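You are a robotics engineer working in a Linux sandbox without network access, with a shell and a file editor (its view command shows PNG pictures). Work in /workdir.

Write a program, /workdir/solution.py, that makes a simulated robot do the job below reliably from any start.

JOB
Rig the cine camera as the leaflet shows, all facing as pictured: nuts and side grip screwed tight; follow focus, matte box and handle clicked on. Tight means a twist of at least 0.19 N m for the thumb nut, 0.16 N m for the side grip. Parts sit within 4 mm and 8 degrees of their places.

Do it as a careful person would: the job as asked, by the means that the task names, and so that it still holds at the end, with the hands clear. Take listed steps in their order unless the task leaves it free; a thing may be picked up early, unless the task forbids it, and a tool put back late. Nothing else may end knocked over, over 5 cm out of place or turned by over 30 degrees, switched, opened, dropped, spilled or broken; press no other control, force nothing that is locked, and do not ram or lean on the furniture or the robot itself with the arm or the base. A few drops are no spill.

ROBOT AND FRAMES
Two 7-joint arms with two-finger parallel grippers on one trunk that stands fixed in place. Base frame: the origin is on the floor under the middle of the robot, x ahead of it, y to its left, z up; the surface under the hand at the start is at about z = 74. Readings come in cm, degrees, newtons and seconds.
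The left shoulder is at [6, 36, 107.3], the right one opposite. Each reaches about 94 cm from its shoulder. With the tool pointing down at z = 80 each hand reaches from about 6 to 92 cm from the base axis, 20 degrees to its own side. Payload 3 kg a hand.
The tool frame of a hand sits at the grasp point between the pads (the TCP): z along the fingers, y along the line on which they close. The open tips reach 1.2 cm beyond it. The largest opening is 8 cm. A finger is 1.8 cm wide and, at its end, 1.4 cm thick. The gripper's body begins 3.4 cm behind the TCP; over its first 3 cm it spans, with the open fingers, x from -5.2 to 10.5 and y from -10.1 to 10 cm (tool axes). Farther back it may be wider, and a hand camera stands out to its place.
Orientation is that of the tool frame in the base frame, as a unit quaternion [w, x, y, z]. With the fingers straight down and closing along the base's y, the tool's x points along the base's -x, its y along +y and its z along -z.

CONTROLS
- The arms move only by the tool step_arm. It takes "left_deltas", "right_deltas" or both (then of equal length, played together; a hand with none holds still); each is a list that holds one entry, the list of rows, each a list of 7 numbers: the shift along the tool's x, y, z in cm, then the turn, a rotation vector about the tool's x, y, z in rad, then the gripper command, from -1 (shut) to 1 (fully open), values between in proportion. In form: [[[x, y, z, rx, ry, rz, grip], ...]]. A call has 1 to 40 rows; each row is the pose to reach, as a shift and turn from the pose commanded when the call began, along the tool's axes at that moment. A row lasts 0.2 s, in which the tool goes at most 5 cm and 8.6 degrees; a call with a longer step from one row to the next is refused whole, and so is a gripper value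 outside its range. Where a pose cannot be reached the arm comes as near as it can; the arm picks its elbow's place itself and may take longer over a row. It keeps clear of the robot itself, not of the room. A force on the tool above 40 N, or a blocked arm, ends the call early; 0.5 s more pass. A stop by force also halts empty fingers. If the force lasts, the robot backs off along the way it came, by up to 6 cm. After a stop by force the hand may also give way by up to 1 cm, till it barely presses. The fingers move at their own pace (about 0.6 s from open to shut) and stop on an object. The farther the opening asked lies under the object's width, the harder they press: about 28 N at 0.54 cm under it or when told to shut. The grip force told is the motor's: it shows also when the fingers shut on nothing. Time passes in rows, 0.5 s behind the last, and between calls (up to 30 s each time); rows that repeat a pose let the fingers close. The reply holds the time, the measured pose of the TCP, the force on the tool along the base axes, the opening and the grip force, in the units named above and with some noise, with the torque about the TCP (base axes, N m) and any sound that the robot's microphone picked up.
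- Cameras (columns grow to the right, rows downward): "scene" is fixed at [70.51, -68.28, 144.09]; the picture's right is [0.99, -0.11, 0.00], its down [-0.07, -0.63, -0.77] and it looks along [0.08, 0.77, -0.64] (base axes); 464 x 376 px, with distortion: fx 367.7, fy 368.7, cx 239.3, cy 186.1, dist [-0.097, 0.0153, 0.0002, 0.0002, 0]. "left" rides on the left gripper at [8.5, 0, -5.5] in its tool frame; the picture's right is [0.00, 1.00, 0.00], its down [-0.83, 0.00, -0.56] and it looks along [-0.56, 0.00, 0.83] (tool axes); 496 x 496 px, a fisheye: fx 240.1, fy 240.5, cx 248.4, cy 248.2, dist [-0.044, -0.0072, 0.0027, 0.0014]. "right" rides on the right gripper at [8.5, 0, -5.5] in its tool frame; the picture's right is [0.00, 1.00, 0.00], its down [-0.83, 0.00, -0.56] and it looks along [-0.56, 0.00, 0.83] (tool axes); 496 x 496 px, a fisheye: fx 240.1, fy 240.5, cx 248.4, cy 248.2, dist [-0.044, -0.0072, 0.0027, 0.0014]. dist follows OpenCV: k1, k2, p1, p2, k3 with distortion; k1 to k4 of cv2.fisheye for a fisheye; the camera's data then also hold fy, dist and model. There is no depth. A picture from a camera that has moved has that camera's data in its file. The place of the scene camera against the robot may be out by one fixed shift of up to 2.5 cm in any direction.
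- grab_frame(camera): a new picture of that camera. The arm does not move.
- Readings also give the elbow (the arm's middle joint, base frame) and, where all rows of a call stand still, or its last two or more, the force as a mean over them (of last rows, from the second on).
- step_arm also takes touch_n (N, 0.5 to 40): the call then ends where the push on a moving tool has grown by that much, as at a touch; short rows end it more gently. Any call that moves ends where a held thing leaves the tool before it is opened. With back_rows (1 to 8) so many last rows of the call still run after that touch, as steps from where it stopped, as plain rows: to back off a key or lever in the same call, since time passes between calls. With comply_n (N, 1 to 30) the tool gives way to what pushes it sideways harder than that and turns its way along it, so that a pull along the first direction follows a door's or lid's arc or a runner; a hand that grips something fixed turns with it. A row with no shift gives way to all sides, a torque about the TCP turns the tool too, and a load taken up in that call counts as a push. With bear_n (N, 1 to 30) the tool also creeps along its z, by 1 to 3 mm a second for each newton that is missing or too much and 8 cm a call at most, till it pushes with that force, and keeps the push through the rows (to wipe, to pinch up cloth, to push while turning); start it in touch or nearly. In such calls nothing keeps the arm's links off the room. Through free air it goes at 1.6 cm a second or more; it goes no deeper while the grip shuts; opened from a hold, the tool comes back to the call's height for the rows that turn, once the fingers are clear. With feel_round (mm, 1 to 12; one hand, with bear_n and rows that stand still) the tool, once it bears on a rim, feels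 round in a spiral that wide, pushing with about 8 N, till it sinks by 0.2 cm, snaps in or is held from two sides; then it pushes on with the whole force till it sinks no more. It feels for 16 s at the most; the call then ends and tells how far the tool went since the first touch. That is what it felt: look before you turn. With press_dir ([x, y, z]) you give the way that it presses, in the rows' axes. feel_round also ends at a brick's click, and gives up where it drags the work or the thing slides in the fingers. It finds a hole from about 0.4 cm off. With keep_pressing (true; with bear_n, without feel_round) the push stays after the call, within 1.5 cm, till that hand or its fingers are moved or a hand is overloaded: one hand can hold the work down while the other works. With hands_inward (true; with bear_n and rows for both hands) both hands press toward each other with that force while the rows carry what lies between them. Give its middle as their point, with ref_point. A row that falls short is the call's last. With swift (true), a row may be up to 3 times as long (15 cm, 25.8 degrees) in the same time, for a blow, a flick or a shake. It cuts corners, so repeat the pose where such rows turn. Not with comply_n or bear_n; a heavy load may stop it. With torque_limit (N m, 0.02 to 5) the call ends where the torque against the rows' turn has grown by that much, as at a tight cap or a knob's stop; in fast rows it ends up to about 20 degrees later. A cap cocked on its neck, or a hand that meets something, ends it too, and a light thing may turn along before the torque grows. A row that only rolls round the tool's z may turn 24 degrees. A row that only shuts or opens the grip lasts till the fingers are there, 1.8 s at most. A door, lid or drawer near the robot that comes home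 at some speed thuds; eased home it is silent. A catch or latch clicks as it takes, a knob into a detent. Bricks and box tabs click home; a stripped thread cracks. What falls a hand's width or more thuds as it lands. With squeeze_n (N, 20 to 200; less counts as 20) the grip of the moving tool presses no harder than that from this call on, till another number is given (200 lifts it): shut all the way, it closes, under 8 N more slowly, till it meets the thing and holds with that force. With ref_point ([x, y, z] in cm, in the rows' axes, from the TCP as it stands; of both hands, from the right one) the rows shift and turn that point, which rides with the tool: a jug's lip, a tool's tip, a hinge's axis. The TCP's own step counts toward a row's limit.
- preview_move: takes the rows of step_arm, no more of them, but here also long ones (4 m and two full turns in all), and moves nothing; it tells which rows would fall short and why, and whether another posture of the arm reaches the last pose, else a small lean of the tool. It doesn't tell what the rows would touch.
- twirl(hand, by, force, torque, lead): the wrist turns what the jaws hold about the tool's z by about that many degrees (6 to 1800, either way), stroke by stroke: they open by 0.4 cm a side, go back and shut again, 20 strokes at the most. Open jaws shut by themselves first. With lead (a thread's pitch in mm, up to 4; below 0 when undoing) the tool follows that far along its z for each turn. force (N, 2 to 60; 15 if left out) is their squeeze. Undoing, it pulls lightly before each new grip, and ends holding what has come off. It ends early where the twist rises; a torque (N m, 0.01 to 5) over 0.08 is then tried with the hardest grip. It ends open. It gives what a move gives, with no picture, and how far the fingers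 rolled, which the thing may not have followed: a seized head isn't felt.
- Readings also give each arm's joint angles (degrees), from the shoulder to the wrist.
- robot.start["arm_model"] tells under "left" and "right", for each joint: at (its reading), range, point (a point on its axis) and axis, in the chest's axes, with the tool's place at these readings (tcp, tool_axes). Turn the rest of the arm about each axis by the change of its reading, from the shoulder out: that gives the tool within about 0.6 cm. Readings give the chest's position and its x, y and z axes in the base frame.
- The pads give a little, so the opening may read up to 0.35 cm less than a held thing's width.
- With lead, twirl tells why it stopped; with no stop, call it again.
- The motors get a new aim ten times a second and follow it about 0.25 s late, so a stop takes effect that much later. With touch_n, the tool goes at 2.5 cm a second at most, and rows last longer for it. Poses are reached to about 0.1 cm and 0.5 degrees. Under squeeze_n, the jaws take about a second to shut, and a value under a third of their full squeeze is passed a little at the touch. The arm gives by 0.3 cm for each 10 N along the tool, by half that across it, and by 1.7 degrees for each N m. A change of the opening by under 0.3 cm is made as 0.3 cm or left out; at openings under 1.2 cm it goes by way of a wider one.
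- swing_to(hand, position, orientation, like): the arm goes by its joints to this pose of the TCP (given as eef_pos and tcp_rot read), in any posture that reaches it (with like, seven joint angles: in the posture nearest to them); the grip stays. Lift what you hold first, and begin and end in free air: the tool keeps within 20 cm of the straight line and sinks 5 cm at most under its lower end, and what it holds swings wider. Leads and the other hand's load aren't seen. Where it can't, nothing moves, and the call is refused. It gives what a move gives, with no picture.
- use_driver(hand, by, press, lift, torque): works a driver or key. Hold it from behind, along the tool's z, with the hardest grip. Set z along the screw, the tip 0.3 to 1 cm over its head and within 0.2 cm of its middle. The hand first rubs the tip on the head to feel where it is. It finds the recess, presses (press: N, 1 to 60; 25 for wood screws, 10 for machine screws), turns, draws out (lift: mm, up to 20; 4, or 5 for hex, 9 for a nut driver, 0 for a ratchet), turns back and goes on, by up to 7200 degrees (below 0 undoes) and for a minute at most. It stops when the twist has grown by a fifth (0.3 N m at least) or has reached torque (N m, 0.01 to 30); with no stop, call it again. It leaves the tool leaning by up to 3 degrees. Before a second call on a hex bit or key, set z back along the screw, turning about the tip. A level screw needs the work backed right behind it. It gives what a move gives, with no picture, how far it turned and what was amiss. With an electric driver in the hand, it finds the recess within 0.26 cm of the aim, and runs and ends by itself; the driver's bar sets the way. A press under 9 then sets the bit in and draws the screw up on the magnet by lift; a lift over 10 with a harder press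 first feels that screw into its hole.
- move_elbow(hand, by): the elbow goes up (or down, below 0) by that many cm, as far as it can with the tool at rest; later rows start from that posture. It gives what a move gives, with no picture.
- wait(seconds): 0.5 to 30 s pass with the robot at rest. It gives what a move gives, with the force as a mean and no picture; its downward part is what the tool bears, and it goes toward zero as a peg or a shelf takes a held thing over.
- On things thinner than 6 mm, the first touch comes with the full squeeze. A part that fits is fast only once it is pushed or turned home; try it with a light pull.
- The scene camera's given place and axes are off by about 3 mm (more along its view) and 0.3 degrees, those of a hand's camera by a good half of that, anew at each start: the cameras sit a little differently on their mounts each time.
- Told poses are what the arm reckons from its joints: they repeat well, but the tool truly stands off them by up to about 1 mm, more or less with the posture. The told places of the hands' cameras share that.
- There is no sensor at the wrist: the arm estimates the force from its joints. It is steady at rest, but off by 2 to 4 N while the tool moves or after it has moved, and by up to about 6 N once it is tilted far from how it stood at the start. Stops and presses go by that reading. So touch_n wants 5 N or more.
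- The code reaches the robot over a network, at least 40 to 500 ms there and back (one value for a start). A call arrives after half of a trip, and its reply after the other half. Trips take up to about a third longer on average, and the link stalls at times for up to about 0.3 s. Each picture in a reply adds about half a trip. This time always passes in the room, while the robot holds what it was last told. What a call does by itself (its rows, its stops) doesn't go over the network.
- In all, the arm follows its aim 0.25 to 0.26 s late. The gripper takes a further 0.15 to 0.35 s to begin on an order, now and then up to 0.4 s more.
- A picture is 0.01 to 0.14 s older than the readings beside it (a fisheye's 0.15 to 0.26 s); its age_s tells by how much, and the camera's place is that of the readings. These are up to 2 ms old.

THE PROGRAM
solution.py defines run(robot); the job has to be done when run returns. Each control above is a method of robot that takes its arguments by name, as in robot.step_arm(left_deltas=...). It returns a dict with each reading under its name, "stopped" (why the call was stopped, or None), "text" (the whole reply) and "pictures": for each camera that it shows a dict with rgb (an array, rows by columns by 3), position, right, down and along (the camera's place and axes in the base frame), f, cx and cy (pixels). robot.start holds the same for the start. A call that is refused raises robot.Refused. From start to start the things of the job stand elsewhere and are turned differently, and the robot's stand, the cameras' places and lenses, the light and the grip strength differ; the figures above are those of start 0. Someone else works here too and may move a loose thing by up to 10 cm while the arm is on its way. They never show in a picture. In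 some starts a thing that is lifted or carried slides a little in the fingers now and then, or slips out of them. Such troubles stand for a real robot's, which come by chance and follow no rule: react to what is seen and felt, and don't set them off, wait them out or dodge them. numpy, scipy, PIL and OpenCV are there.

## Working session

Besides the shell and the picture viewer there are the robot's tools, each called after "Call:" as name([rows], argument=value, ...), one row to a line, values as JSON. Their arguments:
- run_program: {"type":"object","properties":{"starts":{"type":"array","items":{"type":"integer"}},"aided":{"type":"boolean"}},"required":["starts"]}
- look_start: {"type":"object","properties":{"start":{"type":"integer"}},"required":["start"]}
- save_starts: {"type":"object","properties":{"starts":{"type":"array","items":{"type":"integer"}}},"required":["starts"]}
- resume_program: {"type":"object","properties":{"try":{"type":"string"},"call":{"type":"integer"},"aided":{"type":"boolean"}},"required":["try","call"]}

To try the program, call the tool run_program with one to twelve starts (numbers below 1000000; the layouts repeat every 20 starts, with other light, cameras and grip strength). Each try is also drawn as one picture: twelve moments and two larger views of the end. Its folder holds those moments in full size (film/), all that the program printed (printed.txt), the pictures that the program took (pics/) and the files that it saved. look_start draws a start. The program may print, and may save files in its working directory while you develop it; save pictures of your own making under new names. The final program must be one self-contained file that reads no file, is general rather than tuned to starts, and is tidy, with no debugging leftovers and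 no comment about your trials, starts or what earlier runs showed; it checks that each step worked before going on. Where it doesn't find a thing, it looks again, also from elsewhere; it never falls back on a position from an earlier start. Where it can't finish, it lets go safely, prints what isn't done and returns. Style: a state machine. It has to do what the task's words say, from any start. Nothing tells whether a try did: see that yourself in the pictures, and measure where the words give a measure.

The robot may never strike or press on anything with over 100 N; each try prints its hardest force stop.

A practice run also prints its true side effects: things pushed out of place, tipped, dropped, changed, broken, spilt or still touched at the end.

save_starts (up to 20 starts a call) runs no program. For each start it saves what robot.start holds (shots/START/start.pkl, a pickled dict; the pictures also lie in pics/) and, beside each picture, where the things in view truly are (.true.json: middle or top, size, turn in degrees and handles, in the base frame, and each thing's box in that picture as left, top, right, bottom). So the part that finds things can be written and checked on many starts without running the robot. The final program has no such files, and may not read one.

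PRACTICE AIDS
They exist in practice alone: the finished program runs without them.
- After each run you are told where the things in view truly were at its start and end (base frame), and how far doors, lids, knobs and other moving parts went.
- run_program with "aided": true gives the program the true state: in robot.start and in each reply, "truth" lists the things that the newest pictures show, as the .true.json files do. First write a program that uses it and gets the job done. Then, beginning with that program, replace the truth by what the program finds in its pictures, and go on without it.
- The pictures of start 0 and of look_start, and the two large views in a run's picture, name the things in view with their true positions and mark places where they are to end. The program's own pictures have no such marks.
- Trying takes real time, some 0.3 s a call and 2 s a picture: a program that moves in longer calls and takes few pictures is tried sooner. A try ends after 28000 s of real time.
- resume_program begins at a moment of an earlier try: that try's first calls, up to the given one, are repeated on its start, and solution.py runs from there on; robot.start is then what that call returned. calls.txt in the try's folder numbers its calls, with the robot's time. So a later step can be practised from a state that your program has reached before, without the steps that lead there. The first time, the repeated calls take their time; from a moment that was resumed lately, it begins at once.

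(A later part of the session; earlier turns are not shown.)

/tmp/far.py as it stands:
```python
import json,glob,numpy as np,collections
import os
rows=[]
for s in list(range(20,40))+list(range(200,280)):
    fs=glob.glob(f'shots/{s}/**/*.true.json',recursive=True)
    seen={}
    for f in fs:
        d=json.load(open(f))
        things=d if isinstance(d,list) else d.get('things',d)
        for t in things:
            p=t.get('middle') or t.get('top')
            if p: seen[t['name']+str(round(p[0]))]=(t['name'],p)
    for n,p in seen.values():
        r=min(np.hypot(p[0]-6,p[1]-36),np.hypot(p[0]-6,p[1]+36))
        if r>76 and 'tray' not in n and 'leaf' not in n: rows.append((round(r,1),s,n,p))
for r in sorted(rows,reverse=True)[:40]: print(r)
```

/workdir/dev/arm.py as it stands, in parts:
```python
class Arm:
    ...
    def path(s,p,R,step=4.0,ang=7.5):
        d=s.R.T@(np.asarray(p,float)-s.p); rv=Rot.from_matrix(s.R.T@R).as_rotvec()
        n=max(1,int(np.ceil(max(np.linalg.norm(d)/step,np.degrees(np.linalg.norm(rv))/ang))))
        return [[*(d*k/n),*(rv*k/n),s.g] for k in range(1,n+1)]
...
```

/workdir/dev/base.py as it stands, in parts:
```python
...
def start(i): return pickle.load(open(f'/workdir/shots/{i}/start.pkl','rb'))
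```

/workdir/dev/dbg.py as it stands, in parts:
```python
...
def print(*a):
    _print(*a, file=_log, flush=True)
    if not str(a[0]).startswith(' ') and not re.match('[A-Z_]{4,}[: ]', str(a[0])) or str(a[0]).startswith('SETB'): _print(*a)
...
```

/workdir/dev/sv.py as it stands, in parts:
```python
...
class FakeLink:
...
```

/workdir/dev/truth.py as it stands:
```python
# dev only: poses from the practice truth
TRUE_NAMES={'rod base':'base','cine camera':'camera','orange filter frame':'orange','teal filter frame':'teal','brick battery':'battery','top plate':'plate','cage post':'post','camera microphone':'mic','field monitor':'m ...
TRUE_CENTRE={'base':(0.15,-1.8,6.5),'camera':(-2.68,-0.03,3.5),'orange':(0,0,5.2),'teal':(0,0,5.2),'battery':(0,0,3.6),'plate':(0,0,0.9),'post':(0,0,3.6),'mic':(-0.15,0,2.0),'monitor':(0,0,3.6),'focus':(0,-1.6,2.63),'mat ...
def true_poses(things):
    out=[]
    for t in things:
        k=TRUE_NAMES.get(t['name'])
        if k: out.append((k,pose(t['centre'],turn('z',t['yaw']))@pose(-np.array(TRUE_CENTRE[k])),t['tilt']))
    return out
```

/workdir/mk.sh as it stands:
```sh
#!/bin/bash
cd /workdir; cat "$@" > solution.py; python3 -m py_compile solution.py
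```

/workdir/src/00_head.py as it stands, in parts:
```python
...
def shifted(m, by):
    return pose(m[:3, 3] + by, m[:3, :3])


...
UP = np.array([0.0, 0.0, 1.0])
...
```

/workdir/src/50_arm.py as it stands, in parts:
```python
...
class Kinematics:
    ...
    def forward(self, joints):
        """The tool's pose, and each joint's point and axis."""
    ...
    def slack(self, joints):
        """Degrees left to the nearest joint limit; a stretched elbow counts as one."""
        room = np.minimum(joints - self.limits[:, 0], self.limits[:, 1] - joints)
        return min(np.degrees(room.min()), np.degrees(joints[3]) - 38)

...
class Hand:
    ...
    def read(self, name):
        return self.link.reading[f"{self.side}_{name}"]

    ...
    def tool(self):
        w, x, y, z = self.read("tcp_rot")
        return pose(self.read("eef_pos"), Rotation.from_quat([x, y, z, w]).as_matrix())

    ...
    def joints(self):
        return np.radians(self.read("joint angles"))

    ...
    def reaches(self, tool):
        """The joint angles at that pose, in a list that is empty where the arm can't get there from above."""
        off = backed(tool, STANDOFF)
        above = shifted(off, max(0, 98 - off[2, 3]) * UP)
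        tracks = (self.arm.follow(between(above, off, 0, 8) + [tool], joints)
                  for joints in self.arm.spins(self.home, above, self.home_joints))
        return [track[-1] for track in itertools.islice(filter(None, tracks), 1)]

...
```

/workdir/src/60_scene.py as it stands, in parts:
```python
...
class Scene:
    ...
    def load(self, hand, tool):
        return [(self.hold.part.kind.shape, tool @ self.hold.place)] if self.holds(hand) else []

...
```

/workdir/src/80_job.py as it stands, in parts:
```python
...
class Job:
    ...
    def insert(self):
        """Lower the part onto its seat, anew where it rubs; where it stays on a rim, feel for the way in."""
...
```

```bash
cd /workdir && sed -i "s/t.get('middle') or t.get('top')/t.get('centre')/" /tmp/far.py && python3 /tmp/far.py; python3 - <<'EOF'
import json
for t in json.load(open('/workdir/shots/210/pics/000_scene.true.json'))['things']: print(t['name'],t.get('centre'),t.get('size'),t.get('yaw'))
EOF
```

```text
(np.float64(81.8), 240, 'rod base', [80.5, 2.3, 80.5])
(np.float64(81.8), 200, 'rod base', [80.5, 2.3, 80.5])
(np.float64(81.7), 260, 'rod base', [80.5, 2.4, 80.5])
(np.float64(81.7), 220, 'rod base', [80.5, 2.4, 80.5])
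(np.float64(80.7), 270, 'top handle', [83.3, -12.9, 77.4])
(np.float64(80.7), 250, 'top handle', [83.3, -12.9, 77.4])
(np.float64(80.7), 230, 'top handle', [83.3, -12.9, 77.4])
(np.float64(80.7), 210, 'top handle', [83.3, -12.9, 77.4])
(np.float64(79.5), 278, 'rod base', [81.5, 11.0, 80.5])
(np.float64(79.5), 258, 'rod base', [81.5, 11.0, 80.5])
(np.float64(79.5), 238, 'rod base', [81.5, 11.0, 80.5])
(np.float64(79.5), 218, 'rod base', [81.5, 11.0, 80.5])
(np.float64(79.2), 260, 'top handle', [82.7, -16.1, 77.4])
(np.float64(79.2), 240, 'top handle', [82.7, -16.2, 77.4])
(np.float64(79.2), 220, 'top handle', [82.7, -16.1, 77.4])
(np.float64(79.2), 200, 'top handle', [82.7, -16.2, 77.4])
(np.float64(76.9), 275, 'rod base', [75.0, 2.0, 80.5])
(np.float64(76.9), 255, 'rod base', [75.0, 2.0, 80.5])
(np.float64(76.9), 235, 'rod base', [75.0, 2.0, 80.5])
(np.float64(76.9), 215, 'rod base', [75.0, 2.0, 80.5])
rod base [72.9, 8.8, 80.5] [26.5, 14.5, 13.1] 94.0
cine camera [79.8, 35.9, 77.9] [13.4, 5.6, 7.0] -85.0
orange filter frame [63.7, 42.8, 79.6] [0.6, 7.6, 10.4] -85.0
teal filter frame [63.3, 47.2, 79.6] [0.6, 7.6, 10.4] -85.0
brick battery [68.7, 30.8, 78.0] [3.8, 5.4, 7.2] -85.0
top plate [66.7, -28.3, 76.1] [7.0, 10.6, 1.8] -90.0
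cage post [72.2, -11.1, 78.0] [1.6, 1.6, 7.2] -89.0
cage post [72.3, -16.1, 78.0] [1.6, 1.6, 7.2] -89.0
camera microphone [77.9, -17.6, 76.4] [6.6, 2.3, 4.0] -89.0
field monitor [80.5, -27.0, 78.0] [2.2, 8.8, 7.2] -89.0
follow focus [65.2, 36.4, 77.0] [4.2, 12.3, 5.3] -85.0
matte box [76.7, 48.2, 79.7] [5.2, 11.0, 10.6] -85.0
thumb nut [62.2, -11.3, 75.1] [2.5, 2.5, 1.5] 91.0
thumb nut [62.3, -16.8, 75.1] [2.5, 2.5, 1.5] 91.0
side grip [67.3, -13.7, 78.8] [3.1, 3.1, 8.8] 91.0
top handle [83.3, -12.9, 77.4] [9.1, 2.2, 6.0] -89.0
```

```bash
cd /workdir && cp -r src /tmp/src_bak11 && python3 - <<'EOF'
import re
p='src/50_arm.py'; s=open(p).read()
s=s.replace("np.degrees(joints[3]) - 38)","np.degrees(joints[3]) - 24)")
s=s.replace("above = shifted(off, max(0, 98 - off[2, 3]) * UP)","above = shifted(off, max(0, min(98, tool[2, 3] + 13.5) - off[2, 3]) * UP)")
open(p,'w').write(s)
EOF
cat dev/sv.py | head -40; cat dev/mkdev.sh; cat dev/mock.py; export OMP_NUM_THREADS=1 OPENBLAS_NUM_THREADS=1; ./mk.sh src/*.py; python3 /tmp/h.py | head -8
cat > /tmp/k2.py <<'EOF'
import sys; sys.path.insert(0,'/workdir/dev')
from sv import *
S=pickle.load(open('shots/210/start.pkl','rb')); lk=FakeLink(S); h=Hand(lk,'right')
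for e in (10,20,22,24,26,28,30,33,35,38,42,49):
    j=h.arm.zero.copy(); j[3]=np.radians(e); _,p,_=h.arm.forward(j); print(e,np.linalg.norm(p[5]-p[0]).round(2))
EOF
python3 /tmp/k2.py
```

```text
from lib import *
class FakeLink:
    def __init__(s,S): s.reading=S
def survey(n):
    L=pickle.load(open(f'runs/018_start{n}/log.pkl','rb')); lk=FakeLink(L[0][1]); H={s:Hand(lk,s) for s in('left','right')}; vs=[]; th=[]
    for side,r,g in L[1:]:
        lk.reading=r; v=H[side].view(g['pictures'][side]); v.bodies=sum((gripper(h.tool,h.opening) for h in H.values()),[]); v.balance([]); vs.append(v)
        for t in g['truth']:
            t=dict(t); t.pop('box',None)
            if not any(t['name']==u['name'] and np.abs(np.array(t['centre'])-u['centre']).max()<.3 for u in th): th.append(t)
    for h in H.values(): h.calibrate(vs)
    return vs,th
STARTS=[20,22,23,24,28,29,30,32,33,35,38,39]

KINDS=dict(base=BASE,camera=CAMERA,orange=ORANGE_FILTER,teal=TEAL_FILTER,battery=BATTERY,post=POST,grip=GRIP,handle=HANDLE,matte=MATTE,focus=FOCUS,monitor=MONITOR,mic=MIC,nut=NUT,plate=PLATE)
cd /workdir; ./mk.sh src/*.py dev/truth.py dev/dbg.py "$@"; sed -i "s/self.part.setbacks <= 8/self.part.setbacks <= ${LIMIT:-3}/" solution.py
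from sv import *
import os
class Mock:
    class Refused(Exception): pass
    def __init__(s,start):
        s.start=start; s.r={k:v for k,v in start.items() if k!='pictures'}; lk=FakeLink(start); s.H={h:Hand(lk,h) for h in('left','right')}; s.aim={h:s.H[h].tool for h in s.H}; s.j={h:s.H[h].joints for h in s.H}; s.t=0
        s.r.update(stopped=None,text='heard: snap\nrose to the torque')
    def step_arm(s,left_deltas=None,right_deltas=None,**o):
        h='left' if left_deltas else 'right'; rows=(left_deltas or right_deltas)[0]; assert 1<=len(rows)<=40
        a=s.aim[h]; prev=a; s.t+=.8+.2*len(rows)
        for r in rows:
            T=a@pose(r[:3],Rotation.from_rotvec(r[3:6]).as_matrix()); d,g=gap_between(prev,T); assert d<=5 and g<=8.6 or d<1e-6 and g<24,(d,g); prev=T
            j=s.H[h].arm.solve(T,s.j[h]); assert j is not None and s.H[h].arm.slack(j)>0,('ik',np.round(T[:3,3]),j); s.j[h]=j
        s.r['stopped']='torque' if 'torque_limit' in o else None; s.aim[h]=T; q=Rotation.from_matrix(T[:3,:3]).as_quat(); w=(r[6]+1)*4; m=s.job.move
        if m and m.hand.side==h and (w==0 or w==8 and m.pinch.inside): w=m.pinch.width
        s.r=dict(s.r); s.r.update({h+'_eef_pos':T[:3,3],h+'_tcp_rot':[q[3],*q[:3]],h+'_joint angles':np.degrees(s.j[h]),h+'_grip_width':w}); return s.r
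    def swing_to(s,hand,position,orientation,like):
        h=hand; T=s.aim[h]=pose(position,DOWN); s.j[h]=s.H[h].arm.solve(T,np.radians(like)); s.r=dict(s.r); s.r.update({h+'_eef_pos':T[:3,3],h+'_tcp_rot':orientation,h+'_joint angles':np.degrees(s.j[h])}); return s.r
def test(n,verbose):
    L=pickle.load(open(f'runs/018_start{n}/log.pkl','rb')); rb=Mock(L[0][1]); job=Job(rb); rb.job=job; sc=job.scene; cache=f'dev/stock{n}.pkl'
    if not os.path.exists(cache):
        vs,th=survey(n); sc.take_stock(vs,sc.base); pickle.dump(([p.place for p in sc.parts],sc.ground.__dict__|{'grid':0,'rims':[T for _,T in sc.ground.rims]}),open(cache,'wb'))
    pl,g=pickle.load(open(cache,'rb')); sc.ground=Ground.__new__(Ground); sc.ground.__dict__.update(g); sc.ground.grid=Grid((20,-80),(115,80),.7); sc.ground.rims=[(TRAY_RIM,T) for T in g['rims']]
    for p,T in zip(sc.parts,pl): p.place=T
    if 'HOOK' in globals(): HOOK(job)
    sc.look=lambda h:None; sc.refit_rig=sc.refit_loose=sc.refit_held=lambda *a:True; sc.take_stock=sc.check_rig=lambda *v:None
    class F: merit=1
    def fit(part,guess,*a): f=F(); f.place=guess; return f
    sc.fit=fit; plan=job.plan; out=[]
    def plan2():
        t0=time.time(); r=plan(); m=job.move; p=job.part
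        if m:
            B=sc.base.place; s='%s %s p%d %s lean %.0f/%.0f op %.1f/%.1f goal %s %.0f cam %.0f (%.1fs)'%(p.name,m.hand.side[0],(p.kind.pinches+[m.pinch]).index(m.pinch),'mount' if m.mounts else 'MOVE',lean(p.place@m.grip),lean(m.goal@m.grip),m.opening,m.parting,np.round(m.goal[:3,3]),heading(m.goal),heading(inverse(B)@m.goal@m.grip),time.time()-t0)
            if m.pinch not in p.kind.pinches: s+=' at %s %s w%.1f $%.0f'%(m.pinch.axis.argmax(),np.round(m.pinch.centre,1),m.pinch.width,m.pinch.price)
            if m.path: s+=' from %s %.0f n%d inside %s'%(np.round(p.place[:2,3]),heading(p.place),len(m.path),m.pinch.inside)
            if verbose or not m.mounts or m.pinch.price or lean(p.place@m.grip)>3 or abs(wrap(heading(inverse(B)@m.goal@m.grip)-p.bearing))>20: print('  ',s,flush=True)
        return r
    job.plan=plan2; t0=time.time(); print('start',n); job.run(); print('   sim %.0f cpu %.0f'%(rb.t,time.time()-t0))
if __name__=='__main__':
    for a in sys.argv[1:]: test(int(a),len(sys.argv)==2)
-2 ('right', 0, 0, 4.1, 4.1)
-1 ('right', 0, 0, 4.1, 4.1)
0 ('right', 1, 0, 4.1, 4.1)
1 None
2 None
3 None
[(0, np.False_, np.False_), (90, np.True_, np.True_), (90, np.True_, np.True_), (172, np.True_, np.True_), (28, np.True_, np.True_), (83, np.True_, np.True_), (90, np.False_, np.False_)] [[4], [5], [1, 2, 3]]
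[ 83.37627401 -15.97604056  74.23662644] -87.77642619501933
10 71.17
20 71.81
22 71.87
24 71.91
26 71.93
28 71.93
30 71.91
33 71.83
35 71.75
38 71.59
42 71.3
49 70.59
```

```bash
cd /workdir && grep -n -A12 "def top_handle" src/20_models.py; grep -h "top handle" runs/03*/*.txt 2>/dev/null | head -5; ls runs | tail -30; ls runs/039_start210 | head
```

```text
100:def top_handle():
101-    return [box(-1.09, 1.09, -1.09, 1.09, 0, 3.28, BLACK), box(-1.66, 1.52, -1.03, 1.03, 3.28, 4.98, BLACK),
102-            box(-6.87, -1.66, -1.08, 1.08, 3.28, 4.98, WOOD), box(-7.39, -6.87, -1.03, 1.03, 3.28, 4.98, BLACK),
103-            box(-0.5, 0.5, -0.5, 0.5, 4.98, 5.92, STEEL)]
104-
105-
106-def field_monitor():
107-    return [box(-1.1, 1.1, -1.1, 1.1, 0, 1.66, BLACK), box(-0.78, 0.78, -4.36, 4.36, 1.66, 7.15, BLACK),
108-            box(0.78, 0.78 + SKIN, -3.88, 3.88, 3.19, 6.66, SCREEN)]
109-
110-
111-def finger(side):
112-    """One finger, with its gripping face at y = 0."""
Not done: follow focus, side grip, cage post, cage post, cine camera, matte box, teal filter, orange filter, top plate, thumb nut, thumb nut, microphone, battery, top handle, field monitor
     stock rod base [54.4, -7.9, 73.9]/-28/0, follow focus [52.1, 18.0, 74.4]/-90/0, side grip [52.5, -31.6, 74.4]/0/0, cage post [57.6, -29.3, 74.3]/0/0, cage post [57.4, -34.3, 74.3]/0/0, cine camera [65.0, 13.5, 74.3]/-90/0, matte box [63.1, 28.8, 74.4]/-91/0, teal filter [49.7, 29.0, 74.5]/90/0, orange filter [49.6, 24.4, 74.4]/89/0, top plate [51.3, -49.7, 75.0]/-169/10, thumb nut [47.4, -34.4, 74.3]/0/0, thumb nut [47.6, -28.9, 74.3]/0/0, microphone None, battery [53.5, 12.2, 74.3]/89/0, top handle [68.4, -34.7, 74.3]/-91/0, field monitor None
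     stock follow focus [70.7, -17.1, 73.9]/-90/0, side grip [52.5, -31.6, 74.4]/0/0, cage post [57.6, -29.3, 74.4]/0/0, cage post [57.4, -34.3, 74.3]/0/0, cine camera [65.0, 13.5, 74.3]/-90/0, matte box [63.1, 28.8, 74.4]/-91/0, teal filter [49.6, 29.0, 74.4]/89/0, orange filter [49.6, 24.5, 74.4]/89/0, top plate [51.3, -49.7, 75.0]/-169/10, thumb nut [47.4, -34.4, 74.4]/0/0, thumb nut [47.6, -28.9, 74.3]/0/0, microphone [62.8, -36.5, 74.3]/-93/0, battery [53.5, 12.2, 74.3]/90/0, top handle [68.4, -34.7, 74.3]/-92/0, field monitor [60.7, -45.4, 78.5]/-90/87
     stock follow focus None, side grip [52.5, -31.6, 74.4]/0/0, cage post [57.5, -29.2, 74.3]/0/0, cage post [57.4, -34.2, 74.3]/0/0, cine camera [65.0, 13.5, 74.3]/-90/0, matte box [63.1, 28.8, 74.4]/-91/0, teal filter [49.6, 29.0, 74.4]/89/0, orange filter [49.6, 24.5, 74.4]/89/0, top plate [51.3, -49.7, 75.0]/-169/10, thumb nut [47.4, -34.4, 74.4]/0/0, thumb nut [47.5, -28.9, 74.3]/0/0, microphone None, battery [53.5, 12.2, 74.3]/89/0, top handle [68.4, -34.6, 74.2]/-91/0, field monitor None
     stock follow focus None, side grip [52.4, -31.5, 74.2]/0/0, cage post [57.6, -29.2, 74.3]/0/0, cage post [57.4, -34.2, 74.3]/0/0, cine camera [65.0, 13.5, 74.3]/-91/0, matte box [63.2, 28.8, 74.3]/-91/0, teal filter [49.7, 29.0, 74.4]/90/0, orange filter [49.6, 24.6, 74.5]/90/0, top plate [51.3, -49.6, 75.0]/-169/10, thumb nut [47.4, -34.4, 74.3]/0/0, thumb nut [47.6, -28.9, 74.4]/0/0, microphone [62.8, -36.4, 74.3]/-92/0, battery [53.5, 12.2, 74.3]/90/0, top handle [68.4, -34.6, 74.3]/-92/0, field monitor [65.0, -45.5, 74.3]/-92/0
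029_start9
030_start40
030_start41
030_start42
030_start43
030_start44
030_start45
030_start46
030_start47
030_start48
030_start49
031_start41
037_start202
037_start218
037_start226
037_start229
037_start252
037_start257
037_start277
037_start41
038_start203
038_start205
038_start211
038_start214
038_start216
039_start203
039_start207
039_start208
039_start210
039_start211
calls.txt
film
film.png
log.txt
pics
printed.txt
solution.py
view000.pkl
view001.pkl
view002.pkl
```

```bash
cd /workdir && export OMP_NUM_THREADS=1 OPENBLAS_NUM_THREADS=1; LIMIT=8 bash dev/mkdev.sh; (timeout 550 python3 dev/mock.py 20 22 23 24 28 29 > /tmp/m1.txt 2>&1 &) ; timeout 550 python3 dev/mock.py 30 32 33 35 38 39 > /tmp/m2.txt 2>&1; sleep 5; cat /tmp/m1.txt /tmp/m2.txt | cut -c1-170; cat dev/lg.sh dev/fake.py
```

```text
start 20
   rod base l p3 MOVE lean 0/0 op 3.5/3.5 goal [70.  6. 74.] 7 cam -180 (1.4s) from [80.  4.] 7 n10 inside False
   rod base l p0 MOVE lean 0/0 op 4.3/4.3 goal [63.  8. 74.] -80 cam 3 (1.3s) from [70.  6.] 7 n18 inside True
   follow focus l p1 MOVE lean 15/15 op 7.2/7.2 goal [74. 60. 74.] -90 cam 170 (4.0s)
   follow focus l p0 mount lean 0/0 op 3.8/2.3 goal [63. 12. 76.] -80 cam -90 (0.1s)
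   battery l p0 mount lean 0/0 op 7.4/7.4 goal [65. -3. 78.] -80 cam -180 (0.8s)
The camera is rigged.
   sim 929 cpu 14
start 22
   rod base r p0 MOVE lean 0/0 op 4.3/4.3 goal [54. -1. 74.] -90 cam -159 (1.2s) from [66. -5.] 159 n21 inside True
   follow focus l p1 MOVE lean 15/15 op 7.2/7.2 goal [53. 53. 74.] -90 cam 180 (0.8s)
   follow focus l p0 mount lean 0/0 op 3.8/2.3 goal [54.  4. 76.] -90 cam -90 (0.2s)
   battery l p0 mount lean 0/0 op 7.4/7.4 goal [ 54. -12.  78.] 90 cam 180 (0.7s)
The camera is rigged.
   sim 907 cpu 9
start 23
   rod base r p0 MOVE lean 0/0 op 4.3/4.3 goal [56. -7. 74.] -90 cam 166 (1.1s) from [ 67. -18.] -166 n18 inside True
   follow focus l p1 MOVE lean 15/15 op 7.2/7.2 goal [57. 43. 74.] -90 cam 180 (0.7s)
   top plate r p1 mount lean 17/0 op 3.0/3.0 goal [ 56. -10.  85.] -90 cam 90 (0.1s)
   battery l p0 mount lean 0/0 op 7.4/7.4 goal [ 56. -18.  78.] -90 cam -180 (0.8s)
The camera is rigged.
   sim 915 cpu 9
start 24
   rod base r p0 MOVE lean 0/0 op 4.3/4.3 goal [58.  2. 74.] -90 cam 170 (1.3s) from [57. -2.] 10 n21 inside True
   follow focus l p1 MOVE lean 15/15 op 7.2/7.2 goal [53. 50. 74.] -90 cam 180 (0.8s)
   top plate r p1 mount lean 1/0 op 3.0/3.0 goal [58. -1. 85.] -90 cam 90 (0.1s)
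   battery l p0 mount lean 0/0 op 7.4/7.4 goal [58. -9. 78.] 90 cam 180 (0.8s)
The camera is rigged.
   sim 912 cpu 8
start 28
   rod base l p0 MOVE lean 0/0 op 4.3/4.3 goal [53. 10. 74.] -90 cam -9 (1.1s) from [62. 14.] 9 n19 inside True
   follow focus l p1 MOVE lean 0/0 op 7.2/7.2 goal [53. 64. 74.] -90 cam -0 (2.6s)
   follow focus l p0 mount lean 0/0 op 3.8/2.3 goal [53. 15. 76.] -90 cam -90 (0.1s)
   cine camera l p2 MOVE lean 23/23 op 7.5/7.5 goal [52. 63. 74.] 180 cam -90 (3.7s) at 1 [-3.1  0.   4.3] w5.5 $5
   cine camera l p0 mount lean 15/15 op 7.5/7.5 goal [53.  8. 78.] -90 cam 0 (0.1s)
   top plate r p1 mount lean 10/0 op 3.0/3.0 goal [53.  8. 85.] -90 cam -90 (0.1s)
   battery l p0 mount lean 0/0 op 7.4/7.4 goal [53. -0. 78.] -90 cam -180 (0.7s)
The camera is rigged.
   sim 943 cpu 14
start 29
   rod base r p0 MOVE lean 0/0 op 4.3/4.3 goal [54. -7. 74.] -90 cam -101 (1.4s) from [58. -9.] 101 n31 inside True
   follow focus l p1 MOVE lean 56/45 op 7.2/7.2 goal [51. 48. 74.] 0 cam 90 (0.4s)
   top plate r p1 mount lean 1/0 op 3.0/3.0 goal [ 54. -10.  85.] -90 cam -90 (0.2s)
   battery l p0 mount lean 0/0 op 7.4/7.4 goal [ 54. -18.  78.] 90 cam 180 (0.9s)
The camera is rigged.
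   sim 922 cpu 10
start 30
   rod base l p0 MOVE lean 0/0 op 4.3/4.3 goal [63. 10. 74.] -80 cam -84 (1.2s) from [71.  8.] 94 n35 inside True
   follow focus l p1 MOVE lean 15/15 op 7.2/7.2 goal [64. 60. 74.] -90 cam 170 (3.4s)
   follow focus l p0 mount lean 0/0 op 3.8/2.3 goal [63. 15. 76.] -80 cam -90 (0.1s)
   battery l p0 mount lean 0/0 op 7.4/7.4 goal [65. -0. 78.] -80 cam 180 (0.5s)
The camera is rigged.
   sim 909 cpu 10
start 32
   rod base r p0 MOVE lean 0/0 op 4.3/4.3 goal [61. -3. 74.] -90 cam 172 (1.1s) from [66. -4.] 8 n19 inside True
   follow focus l p1 MOVE lean 15/15 op 7.2/7.2 goal [57. 46. 74.] -90 cam 180 (0.6s)
   matte box l p1 MOVE lean 61/30 op 3.0/3.0 goal [66. 46. 74.] -120 cam -30 (0.6s)
   top plate r p0 mount lean 10/0 op 8.0/8.0 goal [61. -6. 85.] -90 cam -90 (0.1s)
   battery l p0 mount lean 0/0 op 7.4/7.4 goal [ 61. -14.  78.] -90 cam -180 (0.7s)
The camera is rigged.
   sim 953 cpu 8
start 33
   rod base r p0 MOVE lean 0/0 op 4.3/4.3 goal [56. -4. 74.] -90 cam 138 (1.3s) from [55. -3.] 42 n25 inside True
   follow focus l p1 MOVE lean 15/15 op 7.2/7.2 goal [64. 46. 74.] -90 cam 180 (0.7s)
   cine camera l p0 mount lean 15/15 op 7.5/7.5 goal [56. -7. 78.] -90 cam -180 (0.2s)
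   top plate r p0 mount lean 9/0 op 8.0/8.0 goal [56. -7. 85.] -90 cam -90 (0.1s)
   battery l p0 mount lean 0/0 op 7.4/7.4 goal [ 56. -15.  78.] -90 cam -180 (0.7s)
The camera is rigged.
   sim 910 cpu 9
start 35
   rod base l p0 MOVE lean 0/0 op 4.3/4.3 goal [61.  2. 74.] -90 cam 19 (1.2s) from [75.  4.] -19 n18 inside True
   follow focus l p1 MOVE lean 15/15 op 7.2/7.2 goal [64. 53. 74.] -90 cam 180 (1.0s)
   cine camera l p2 MOVE lean 15/15 op 7.5/7.5 goal [63. 53. 74.] 180 cam -90 (4.3s) at 1 [-3.1  0.   4.3] w5.5 $5
   top plate r p1 mount lean 0/0 op 3.0/3.0 goal [61. -1. 85.] -90 cam -90 (0.1s)
   thumb nut r p0 MOVE lean 15/15 op 3.0/4.5 goal [ 55. -48.  74.] 0 cam -30 (1.2s)
   battery l p0 mount lean 0/0 op 7.4/7.4 goal [61. -9. 78.] -90 cam 180 (0.7s)
The camera is rigged.
   sim 980 cpu 15
start 38
   rod base l p0 MOVE lean 0/0 op 4.3/4.3 goal [58. 10. 74.] -80 cam 85 (1.2s) from [80. 10.] 105 n36 inside True
   follow focus l p2 MOVE lean 24/23 op 7.1/7.1 goal [60. 61. 75.] -6 cam 161 (4.0s) at 1 [ 0.  -5.1  3.9] w5.1 $14
   follow focus l p1 MOVE lean 31/60 op 7.2/7.2 goal [58. 62. 74.] 180 cam 80 (0.4s)
   top plate r p1 mount lean 1/0 op 3.0/3.0 goal [59.  8. 85.] -80 cam -90 (0.1s)
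   battery l p0 mount lean 0/0 op 7.4/7.4 goal [60. -0. 78.] -80 cam -180 (0.4s)
The camera is rigged.
   sim 980 cpu 12
start 39
   rod base l p0 MOVE lean 0/0 op 4.3/4.3 goal [54.  1. 74.] -90 cam 82 (1.2s) from [66.  0.] 98 n32 inside True
   follow focus l p1 MOVE lean 15/15 op 7.2/7.2 goal [53. 53. 74.] -90 cam -180 (1.0s)
   follow focus l p0 mount lean 0/0 op 3.8/2.3 goal [54.  5. 76.] -90 cam -90 (0.1s)
   top plate r p1 mount lean 2/0 op 3.0/3.0 goal [54. -2. 85.] -90 cam -90 (0.1s)
   battery l p0 mount lean 0/0 op 7.4/7.4 goal [ 54. -10.  78.] 90 cam 180 (1.1s)
The camera is rigged.
   sim 908 cpu 10
#!/bin/bash
# lg.sh START [from-regex] [lines]
d=$(ls -d /workdir/runs/*_start$1 | tail -1); [[ $1 == *_* ]] && d=/workdir/runs/$1; f=$d/log.txt; [ -f $f ] || f=$d/printed.txt
sed -E 's/(left|right) joints allow a turn[^|]*\|? ?//; s/the force on the tool changed by as much[^|]*/TOUCH/' $f | awk -v p="${2:-.}" -v n="${3:-100000}" '!s&&$0~p{s=1} s&&c++<n' | cut -c1-${W:-260}


# ---- dev only: a wrong belief about the rig, and a hold that seems lost while the part is still pinched
_along = Job.go_along
def along(self, hand, legs):
    if 'caught' not in DBG:
        rng = DBG['rng'] = np.random.default_rng(int(abs(sum(self.link.robot.start['left_joint angles'])) * 10 + self.link.robot.start['pictures']['left']['f'] * 10))
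        DBG['caught'] = {int(i): rng.uniform(0.15, 0.9) for i in rng.choice([1, 2, 3, 7, 9, 12, 13, 14, 15], 2, replace=False)}
        DBG['shifts'] = {int(rng.choice([3, 5, 6])), int(rng.choice([8, 10, 13, 15]))}
        print('caught', {self.scene.parts[i].name: round(s, 2) for i, s in DBG['caught'].items()}, 'shifts', [self.scene.parts[i].name for i in DBG['shifts']])
    i = self.scene.parts.index(self.part)
    if legs and self.scene.holds(hand) and i in DBG['caught']:
        share = DBG['caught'].pop(i); across = legs[0]
        hand.play(across[:max(1, int(share * len(across)))])
        self.scene.hold.width += 1
        self.check_hold()
    return _along(self, hand, legs)
Job.go_along = along
_bring = Job.bring
def bring(self):
    i = self.scene.parts.index(self.part)
    if i in DBG['shifts'] and self.move.mounts:
        DBG['shifts'].remove(i); rng = DBG['rng']; B = self.scene.base.place
        way = turn('z', rng.uniform(0, 360)) @ (rng.uniform(3, 10), 0, 0)
        self.scene.put(self.scene.base, pose(B[:3, 3] + way, turn('z', rng.uniform(-20, 20)) @ B[:3, :3]))
        print('shifted belief', way.round(1))
    return _bring(self)
Job.bring = bring
```

Call:
run_program(starts=[210,200], aided=true)

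```text
start 210: the program ran to its end; ended at 1042 s after 533 calls; force stops 0; side effects: none; picture: runs/040_start210/film.png
truly, at the start (base frame, cm): rod base middle [72.9, 8.8, 80.5], turned 94.0 degrees; cine camera middle [79.8, 35.9, 77.9], turned -85.0 degrees; orange filter frame middle [63.7, 42.8, 79.6], turned -85.0 degrees; teal filter frame middle [63.3, 47.2, 79.6], turned -85.0 degrees; brick battery middle [68.7, 30.8, 78.0], turned -85.0 degrees; top plate middle [66.7, -28.3, 76.1], turned -90.0 degrees; cage post middle [72.2, -11.1, 78.0], turned -89.0 degrees; cage post middle [72.3, -16.1, 78.0], turned -89.0 degrees; camera microphone middle [77.9, -17.6, 76.4], turned -89.0 degrees; field monitor middle [80.5, -27.0, 78.0], turned -89.0 degrees; follow focus middle [65.2, 36.4, 77.0], turned -85.0 degrees; matte box middle [76.7, 48.2, 79.7], turned -85.0 degrees; thumb nut middle [62.2, -11.3, 75.1], turned 91.0 degrees; thumb nut middle [62.3, -16.8, 75.1], turned 91.0 degrees; side grip middle [67.3, -13.7, 78.8], turned 91.0 degrees; top handle middle [83.3, -12.9, 77.4], turned -89.0 degrees
truly, at the end (base frame, cm): rod base middle [61.6, 9.8, 80.5], turned -80.0 degrees; cine camera middle [63.4, 10.5, 81.5], turned -81.0 degrees; orange filter frame middle [61.6, 20.8, 83.8], turned -80.0 degrees; teal filter frame middle [61.9, 19.0, 83.8], turned -80.0 degrees; brick battery middle [65.2, -0.2, 81.6], turned -80.0 degrees; top plate middle [63.9, 7.5, 86.1], turned -80.0 degrees; cage post middle [60.0, 4.8, 81.6], turned -79.0 degrees; cage post middle [68.4, 6.2, 81.6], turned -50.0 degrees; camera microphone middle [67.5, 10.8, 88.0], turned -80.0 degrees; field monitor middle [64.3, 5.5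, 94.6], turned -80.0 degrees; follow focus middle [61.1, 14.7, 78.6], turned -80.0 degrees; matte box middle [61.6, 20.7, 81.3], turned -80.0 degrees; thumb nut middle [60.1, 4.8, 86.7], turned -17.0 degrees; thumb nut middle [68.4, 6.2, 86.7], turned 103.0 degrees; side grip middle [57.8, -1.8, 79.4], turned 101.0 degrees; top handle middle [63.7, 8.4, 89.0], turned -80.0 degrees
field monitor: it slipped out of the fingers
The camera is rigged.
SETBACKS {'field monitor': 1} t 1042 cpu 72 views 93

start 200: the program ran to its end; ended at 1273 s after 614 calls; force stops 0; side effects: none; picture: runs/040_start200/film.png
truly, at the start (base frame, cm): rod base middle [80.5, 2.3, 80.5], turned 7.0 degrees; cine camera middle [78.4, 31.8, 77.9], turned -101.0 degrees; orange filter frame middle [65.4, 39.3, 79.6], turned -90.0 degrees; teal filter frame middle [65.3, 43.8, 79.6], turned -90.0 degrees; brick battery middle [69.4, 27.1, 78.0], turned -90.0 degrees; top plate middle [65.1, -27.3, 76.1], turned -93.0 degrees; cage post middle [71.8, -13.6, 78.0], turned -93.0 degrees; cage post middle [71.5, -18.6, 78.0], turned -93.0 degrees; camera microphone middle [77.0, -20.5, 76.4], turned -93.0 degrees; field monitor middle [79.0, -30.0, 78.0], turned -93.0 degrees; follow focus middle [66.4, 32.8, 77.0], turned -90.0 degrees; matte box middle [59.0, 50.3, 79.3], turned -98.0 degrees; thumb nut middle [61.8, -13.2, 75.1], turned 87.0 degrees; thumb nut middle [61.5, -18.7, 75.1], turned 87.0 degrees; side grip middle [66.7, -15.9, 78.8], turned 87.0 degrees; top handle middle [82.7, -16.2, 77.4], turned -93.0 degrees
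truly, at the end (base frame, cm): rod base middle [61.6, 7.0, 80.5], turned -80.0 degrees; cine camera middle [63.4, 7.8, 81.5], turned -80.0 degrees; orange filter frame middle [61.6, 18.1, 83.8], turned -80.0 degrees; teal filter frame middle [61.9, 16.3, 83.8], turned -80.0 degrees; brick battery middle [65.1, -3.0, 81.6], turned -81.0 degrees; top plate middle [63.9, 4.8, 86.1], turned -81.0 degrees; cage post middle [68.4, 3.5, 81.6], turned -56.0 degrees; cage post middle [60.0, 2.0, 81.6], turned -83.0 degrees; camera microphone middle [67.4, 8.1, 88.0], turned -81.0 degrees; field monitor middle [64.2, 2.8, 94.6], turned -79.0 degrees; follow focus middle [61.1, 12.0, 78.6], turned -80.0 degrees; matte box middle [61.6, 17.9, 81.3], turned -80.0 degrees; thumb nut middle [60.0, 2.1, 86.7], turned 4.0 degrees; thumb nut middle [68.3, 3.4, 86.7], turned 97.0 degrees; side grip middle [57.8, -4.5, 79.4], turned 97.0 degrees; top handle middle [63.7, 5.7, 89.0], turned -80.0 degrees
thumb nut: it doesn't come tight
The camera is rigged.
SETBACKS {'thumb nut': 1} t 1273 cpu 72 views 92
```

```bash
cd /workdir && W=230 dev/lg.sh 210 "plan.*top handle\|top handle" 1 | head -3; grep -n "top handle" runs/040_start210/log.txt | cut -c1-160 | head -20; echo; grep -n "thumb nut" runs/040_start200/log.txt | cut -c1-140 | head -50
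```

```text
     stock rod base [71.0, 8.5, 73.9]/94/0, follow focus [66.7, 36.5, 74.3]/-85/0, side grip [67.3, -13.8, 74.3]/0/0, cage post [72.3, -11.2, 74.2]/0/0, cage post [72.3, -16.2, 74.3]/0/0, cine camera [80.0, 33.2, 74.3]/-85/0, matt
20:     stock rod base [71.0, 8.5, 73.9]/94/0, follow focus [66.7, 36.5, 74.3]/-85/0, side grip [67.3, -13.8, 74.3]/0/0, cage post [72.3, -11.2, 74.2]/0/0, cage
653:PLAN top handle right p1 mount lean 0/0 op 4.1/4.1 goal [64.3  5.5 86. ] -81 y [0.  0.  4.8] w2.1
654:APPROACH: top handle t874 cpu57
660:     fit top handle 0.78*0.90 moved [-0.0, 0.05, -0.01] [-0.1, 0.0, -0.6] ERR [-0.0, -0.07, -0.02] yaw 0.2 tilt 0.1/0.0
661:GRASP: top handle t885 cpu57
666:ALIGN: top handle t892 cpu57
671:     refit_held top handle 0.52*0.00 0.53*0.00 moved [0.01, 0.0, 0.01] [-0.3, -0.4, -0.1] ERR [0.03, -0.06, -0.03] yaw -0.5 tilt 0.5/0.0
676:     refit_held top handle 0.45*0.00 0.45*0.00 0.21*0.00 0.17*0.00 moved [0.01, -0.04, 0.06] [-0.9, -0.1, 0.1] ERR [0.07, 0.02, -0.03] yaw 0.1 tilt 1.0/1.0
677:INSERT: top handle t899 cpu59
681:CLICK: top handle t904 cpu59
685:RELEASE: top handle t907 cpu59
690:     fit top handle 0.62*0.77 moved [0.01, 0.02, -0.02] [-0.5, -0.5, -0.4] ERR [0.16, -0.03, -0.11] yaw -0.7 tilt 0.6/0.0
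747:     fit top handle 0.61*0.83 moved [-0.01, 0.01, 0.07] [0.1, 0.0, 0.8] ERR [0.0, -0.06, -0.05] yaw 0.8 tilt 0.3/0.0
763:     fit top handle 0.75*0.82 moved [0.0, -0.0, 0.01] [-0.1, -0.0, 0.5] ERR [0.01, -0.08, -0.06] yaw 0.4 tilt 0.1/0.0
768:     fit top handle 0.74*0.86 moved [0.01, 0.0, 0.02] [-0.1, 0.1, 0.3] ERR [0.01, -0.07, -0.07] yaw 0.7 tilt 0.3/0.0
815:     fit top handle 0.63*0.83 moved [0.02, 0.01, 0.06] [0.2, -0.0, 0.8] ERR [-0.0, -0.09, -0.04] yaw 0.6 tilt 0.2/0.0

20:     stock rod base [80.0, 4.1, 73.9]/7/0, follow focus [67.8, 32.9, 74.3]/-89/0, side grip [66.6, -15.9, 74.4]/0/0, cage post [71.5, -18
432:PLAN thumb nut right p0 mount lean 0/0 op 3.7/4.5 goal [60.1  2.1 86. ] -50 y [0.  0.  1.8] w2.5
433:APPROACH: thumb nut t599 cpu51
438:     fit thumb nut 0.69*0.83 moved [0.12, -0.08, -0.01] [-0.0, -0.0, 0.0] ERR [-0.05, 0.03, 0.04] yaw 0.0 tilt 0.0/0.0
439:GRASP: thumb nut t608 cpu51
444:ALIGN: thumb nut t616 cpu51
448:     refit_held thumb nut 0.59*0.00 0.61*0.00 moved [0.01, 0.04, 0.01] [0.1, -0.1, 0.0] ERR [0.03, -0.0, -0.06] yaw 0.0 tilt 0.5/0.0
452:     refit_held thumb nut 0.53*0.00 0.47*0.00 moved [0.01, 0.01, -0.01] [0.0, -0.2, 0.0] ERR [-0.01, 0.01, -0.03] yaw 0.0 tilt 0.2/1.0
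453:INSERT: thumb nut t622 cpu52
457:SCREW: thumb nut t626 cpu52
568:thumb nut: it doesn't come tight
569:RECOVER: thumb nut t838 cpu52
571:SURVEY: thumb nut t840 cpu52
590:     stock thumb nut [60.0, 2.1, 86.0]/0/0, thumb nut [61.4, -18.6, 74.4]/0/0, microphone [76.9, -20.8, 74.4]/-97/0, battery [69.3, 27.0
600:PLAN thumb nut left p0 mount lean 0/0 op 3.7/4.5 goal [60.   2.1 86. ] 70 y [0.  0.  1.8] w2.5
601:APPROACH: thumb nut t871 cpu56
607:     fit thumb nut 0.65*0.82 moved [-0.01, -0.02, 0.02] [-1.6, -0.4, 0.1] ERR [-0.11, 0.08, 0.1] yaw 0.0 tilt 1.7/0.0
608:GRASP: thumb nut t884 cpu56
612:SCREW: thumb nut t890 cpu56
624:RELEASE: thumb nut t908 cpu56
628:     fit thumb nut 0.62*0.87 moved [0.03, -0.03, 0.03] [-0.0, -0.4, -0.0] ERR [-0.03, -0.07, 0.04] yaw 0.0 tilt 0.4/0.0
629:PLAN thumb nut right p0 mount lean 0/0 op 4.5/4.5 goal [68.2  3.4 86. ] 39 y [0.  0.  1.8] w2.5
630:APPROACH: thumb nut t910 cpu57
636:     fit thumb nut 0.75*0.85 moved [0.15, -0.06, 0.01] [0.0, 0.0, 0.1] ERR [0.04, 0.03, 0.06] yaw 0.0 tilt 0.0/0.0
637:GRASP: thumb nut t923 cpu57
642:ALIGN: thumb nut t932 cpu57
646:     refit_held thumb nut 0.39*0.00 0.35*0.00 0.15*0.00 0.14*0.00 moved [-0.02, -0.05, 0.02] [-0.1, 0.4, 0.1] ERR [-0.07, 0.07, -0.02] y
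650:     refit_held thumb nut 0.45*0.00 0.45*0.00 0.20*0.00 0.18*0.00 moved [-0.01, -0.01, 0.01] [-0.1, 0.6, 0.0] ERR [0.02, 0.07, 0.01] yaw
651:INSERT: thumb nut t939 cpu58
656:SCREW: thumb nut t945 cpu58
722:RELEASE: thumb nut t1080 cpu58
726:     fit thumb nut 0.72*0.86 moved [-0.01, -0.02, 0.08] [0.1, 0.4, 0.0] ERR [0.07, 0.06, 0.03] yaw 0.0 tilt 0.4/0.0
893:     fit thumb nut 0.56*0.71 moved [0.04, -0.0, 0.01] [0.5, 0.1, 0.1] ERR [-0.03, -0.01, 0.09] yaw 0.0 tilt 0.3/0.0
894:     fit thumb nut 0.61*0.73 moved [0.02, 0.05, -0.02] [-0.1, -0.1, -0.0] ERR [-0.06, 0.1, 0.06] yaw 0.0 tilt 0.3/0.0
903:SETBACKS {'thumb nut': 1} t 1273 cpu 72 views 92awk: warning: escape sequence `\|' treated as plain `|'
```

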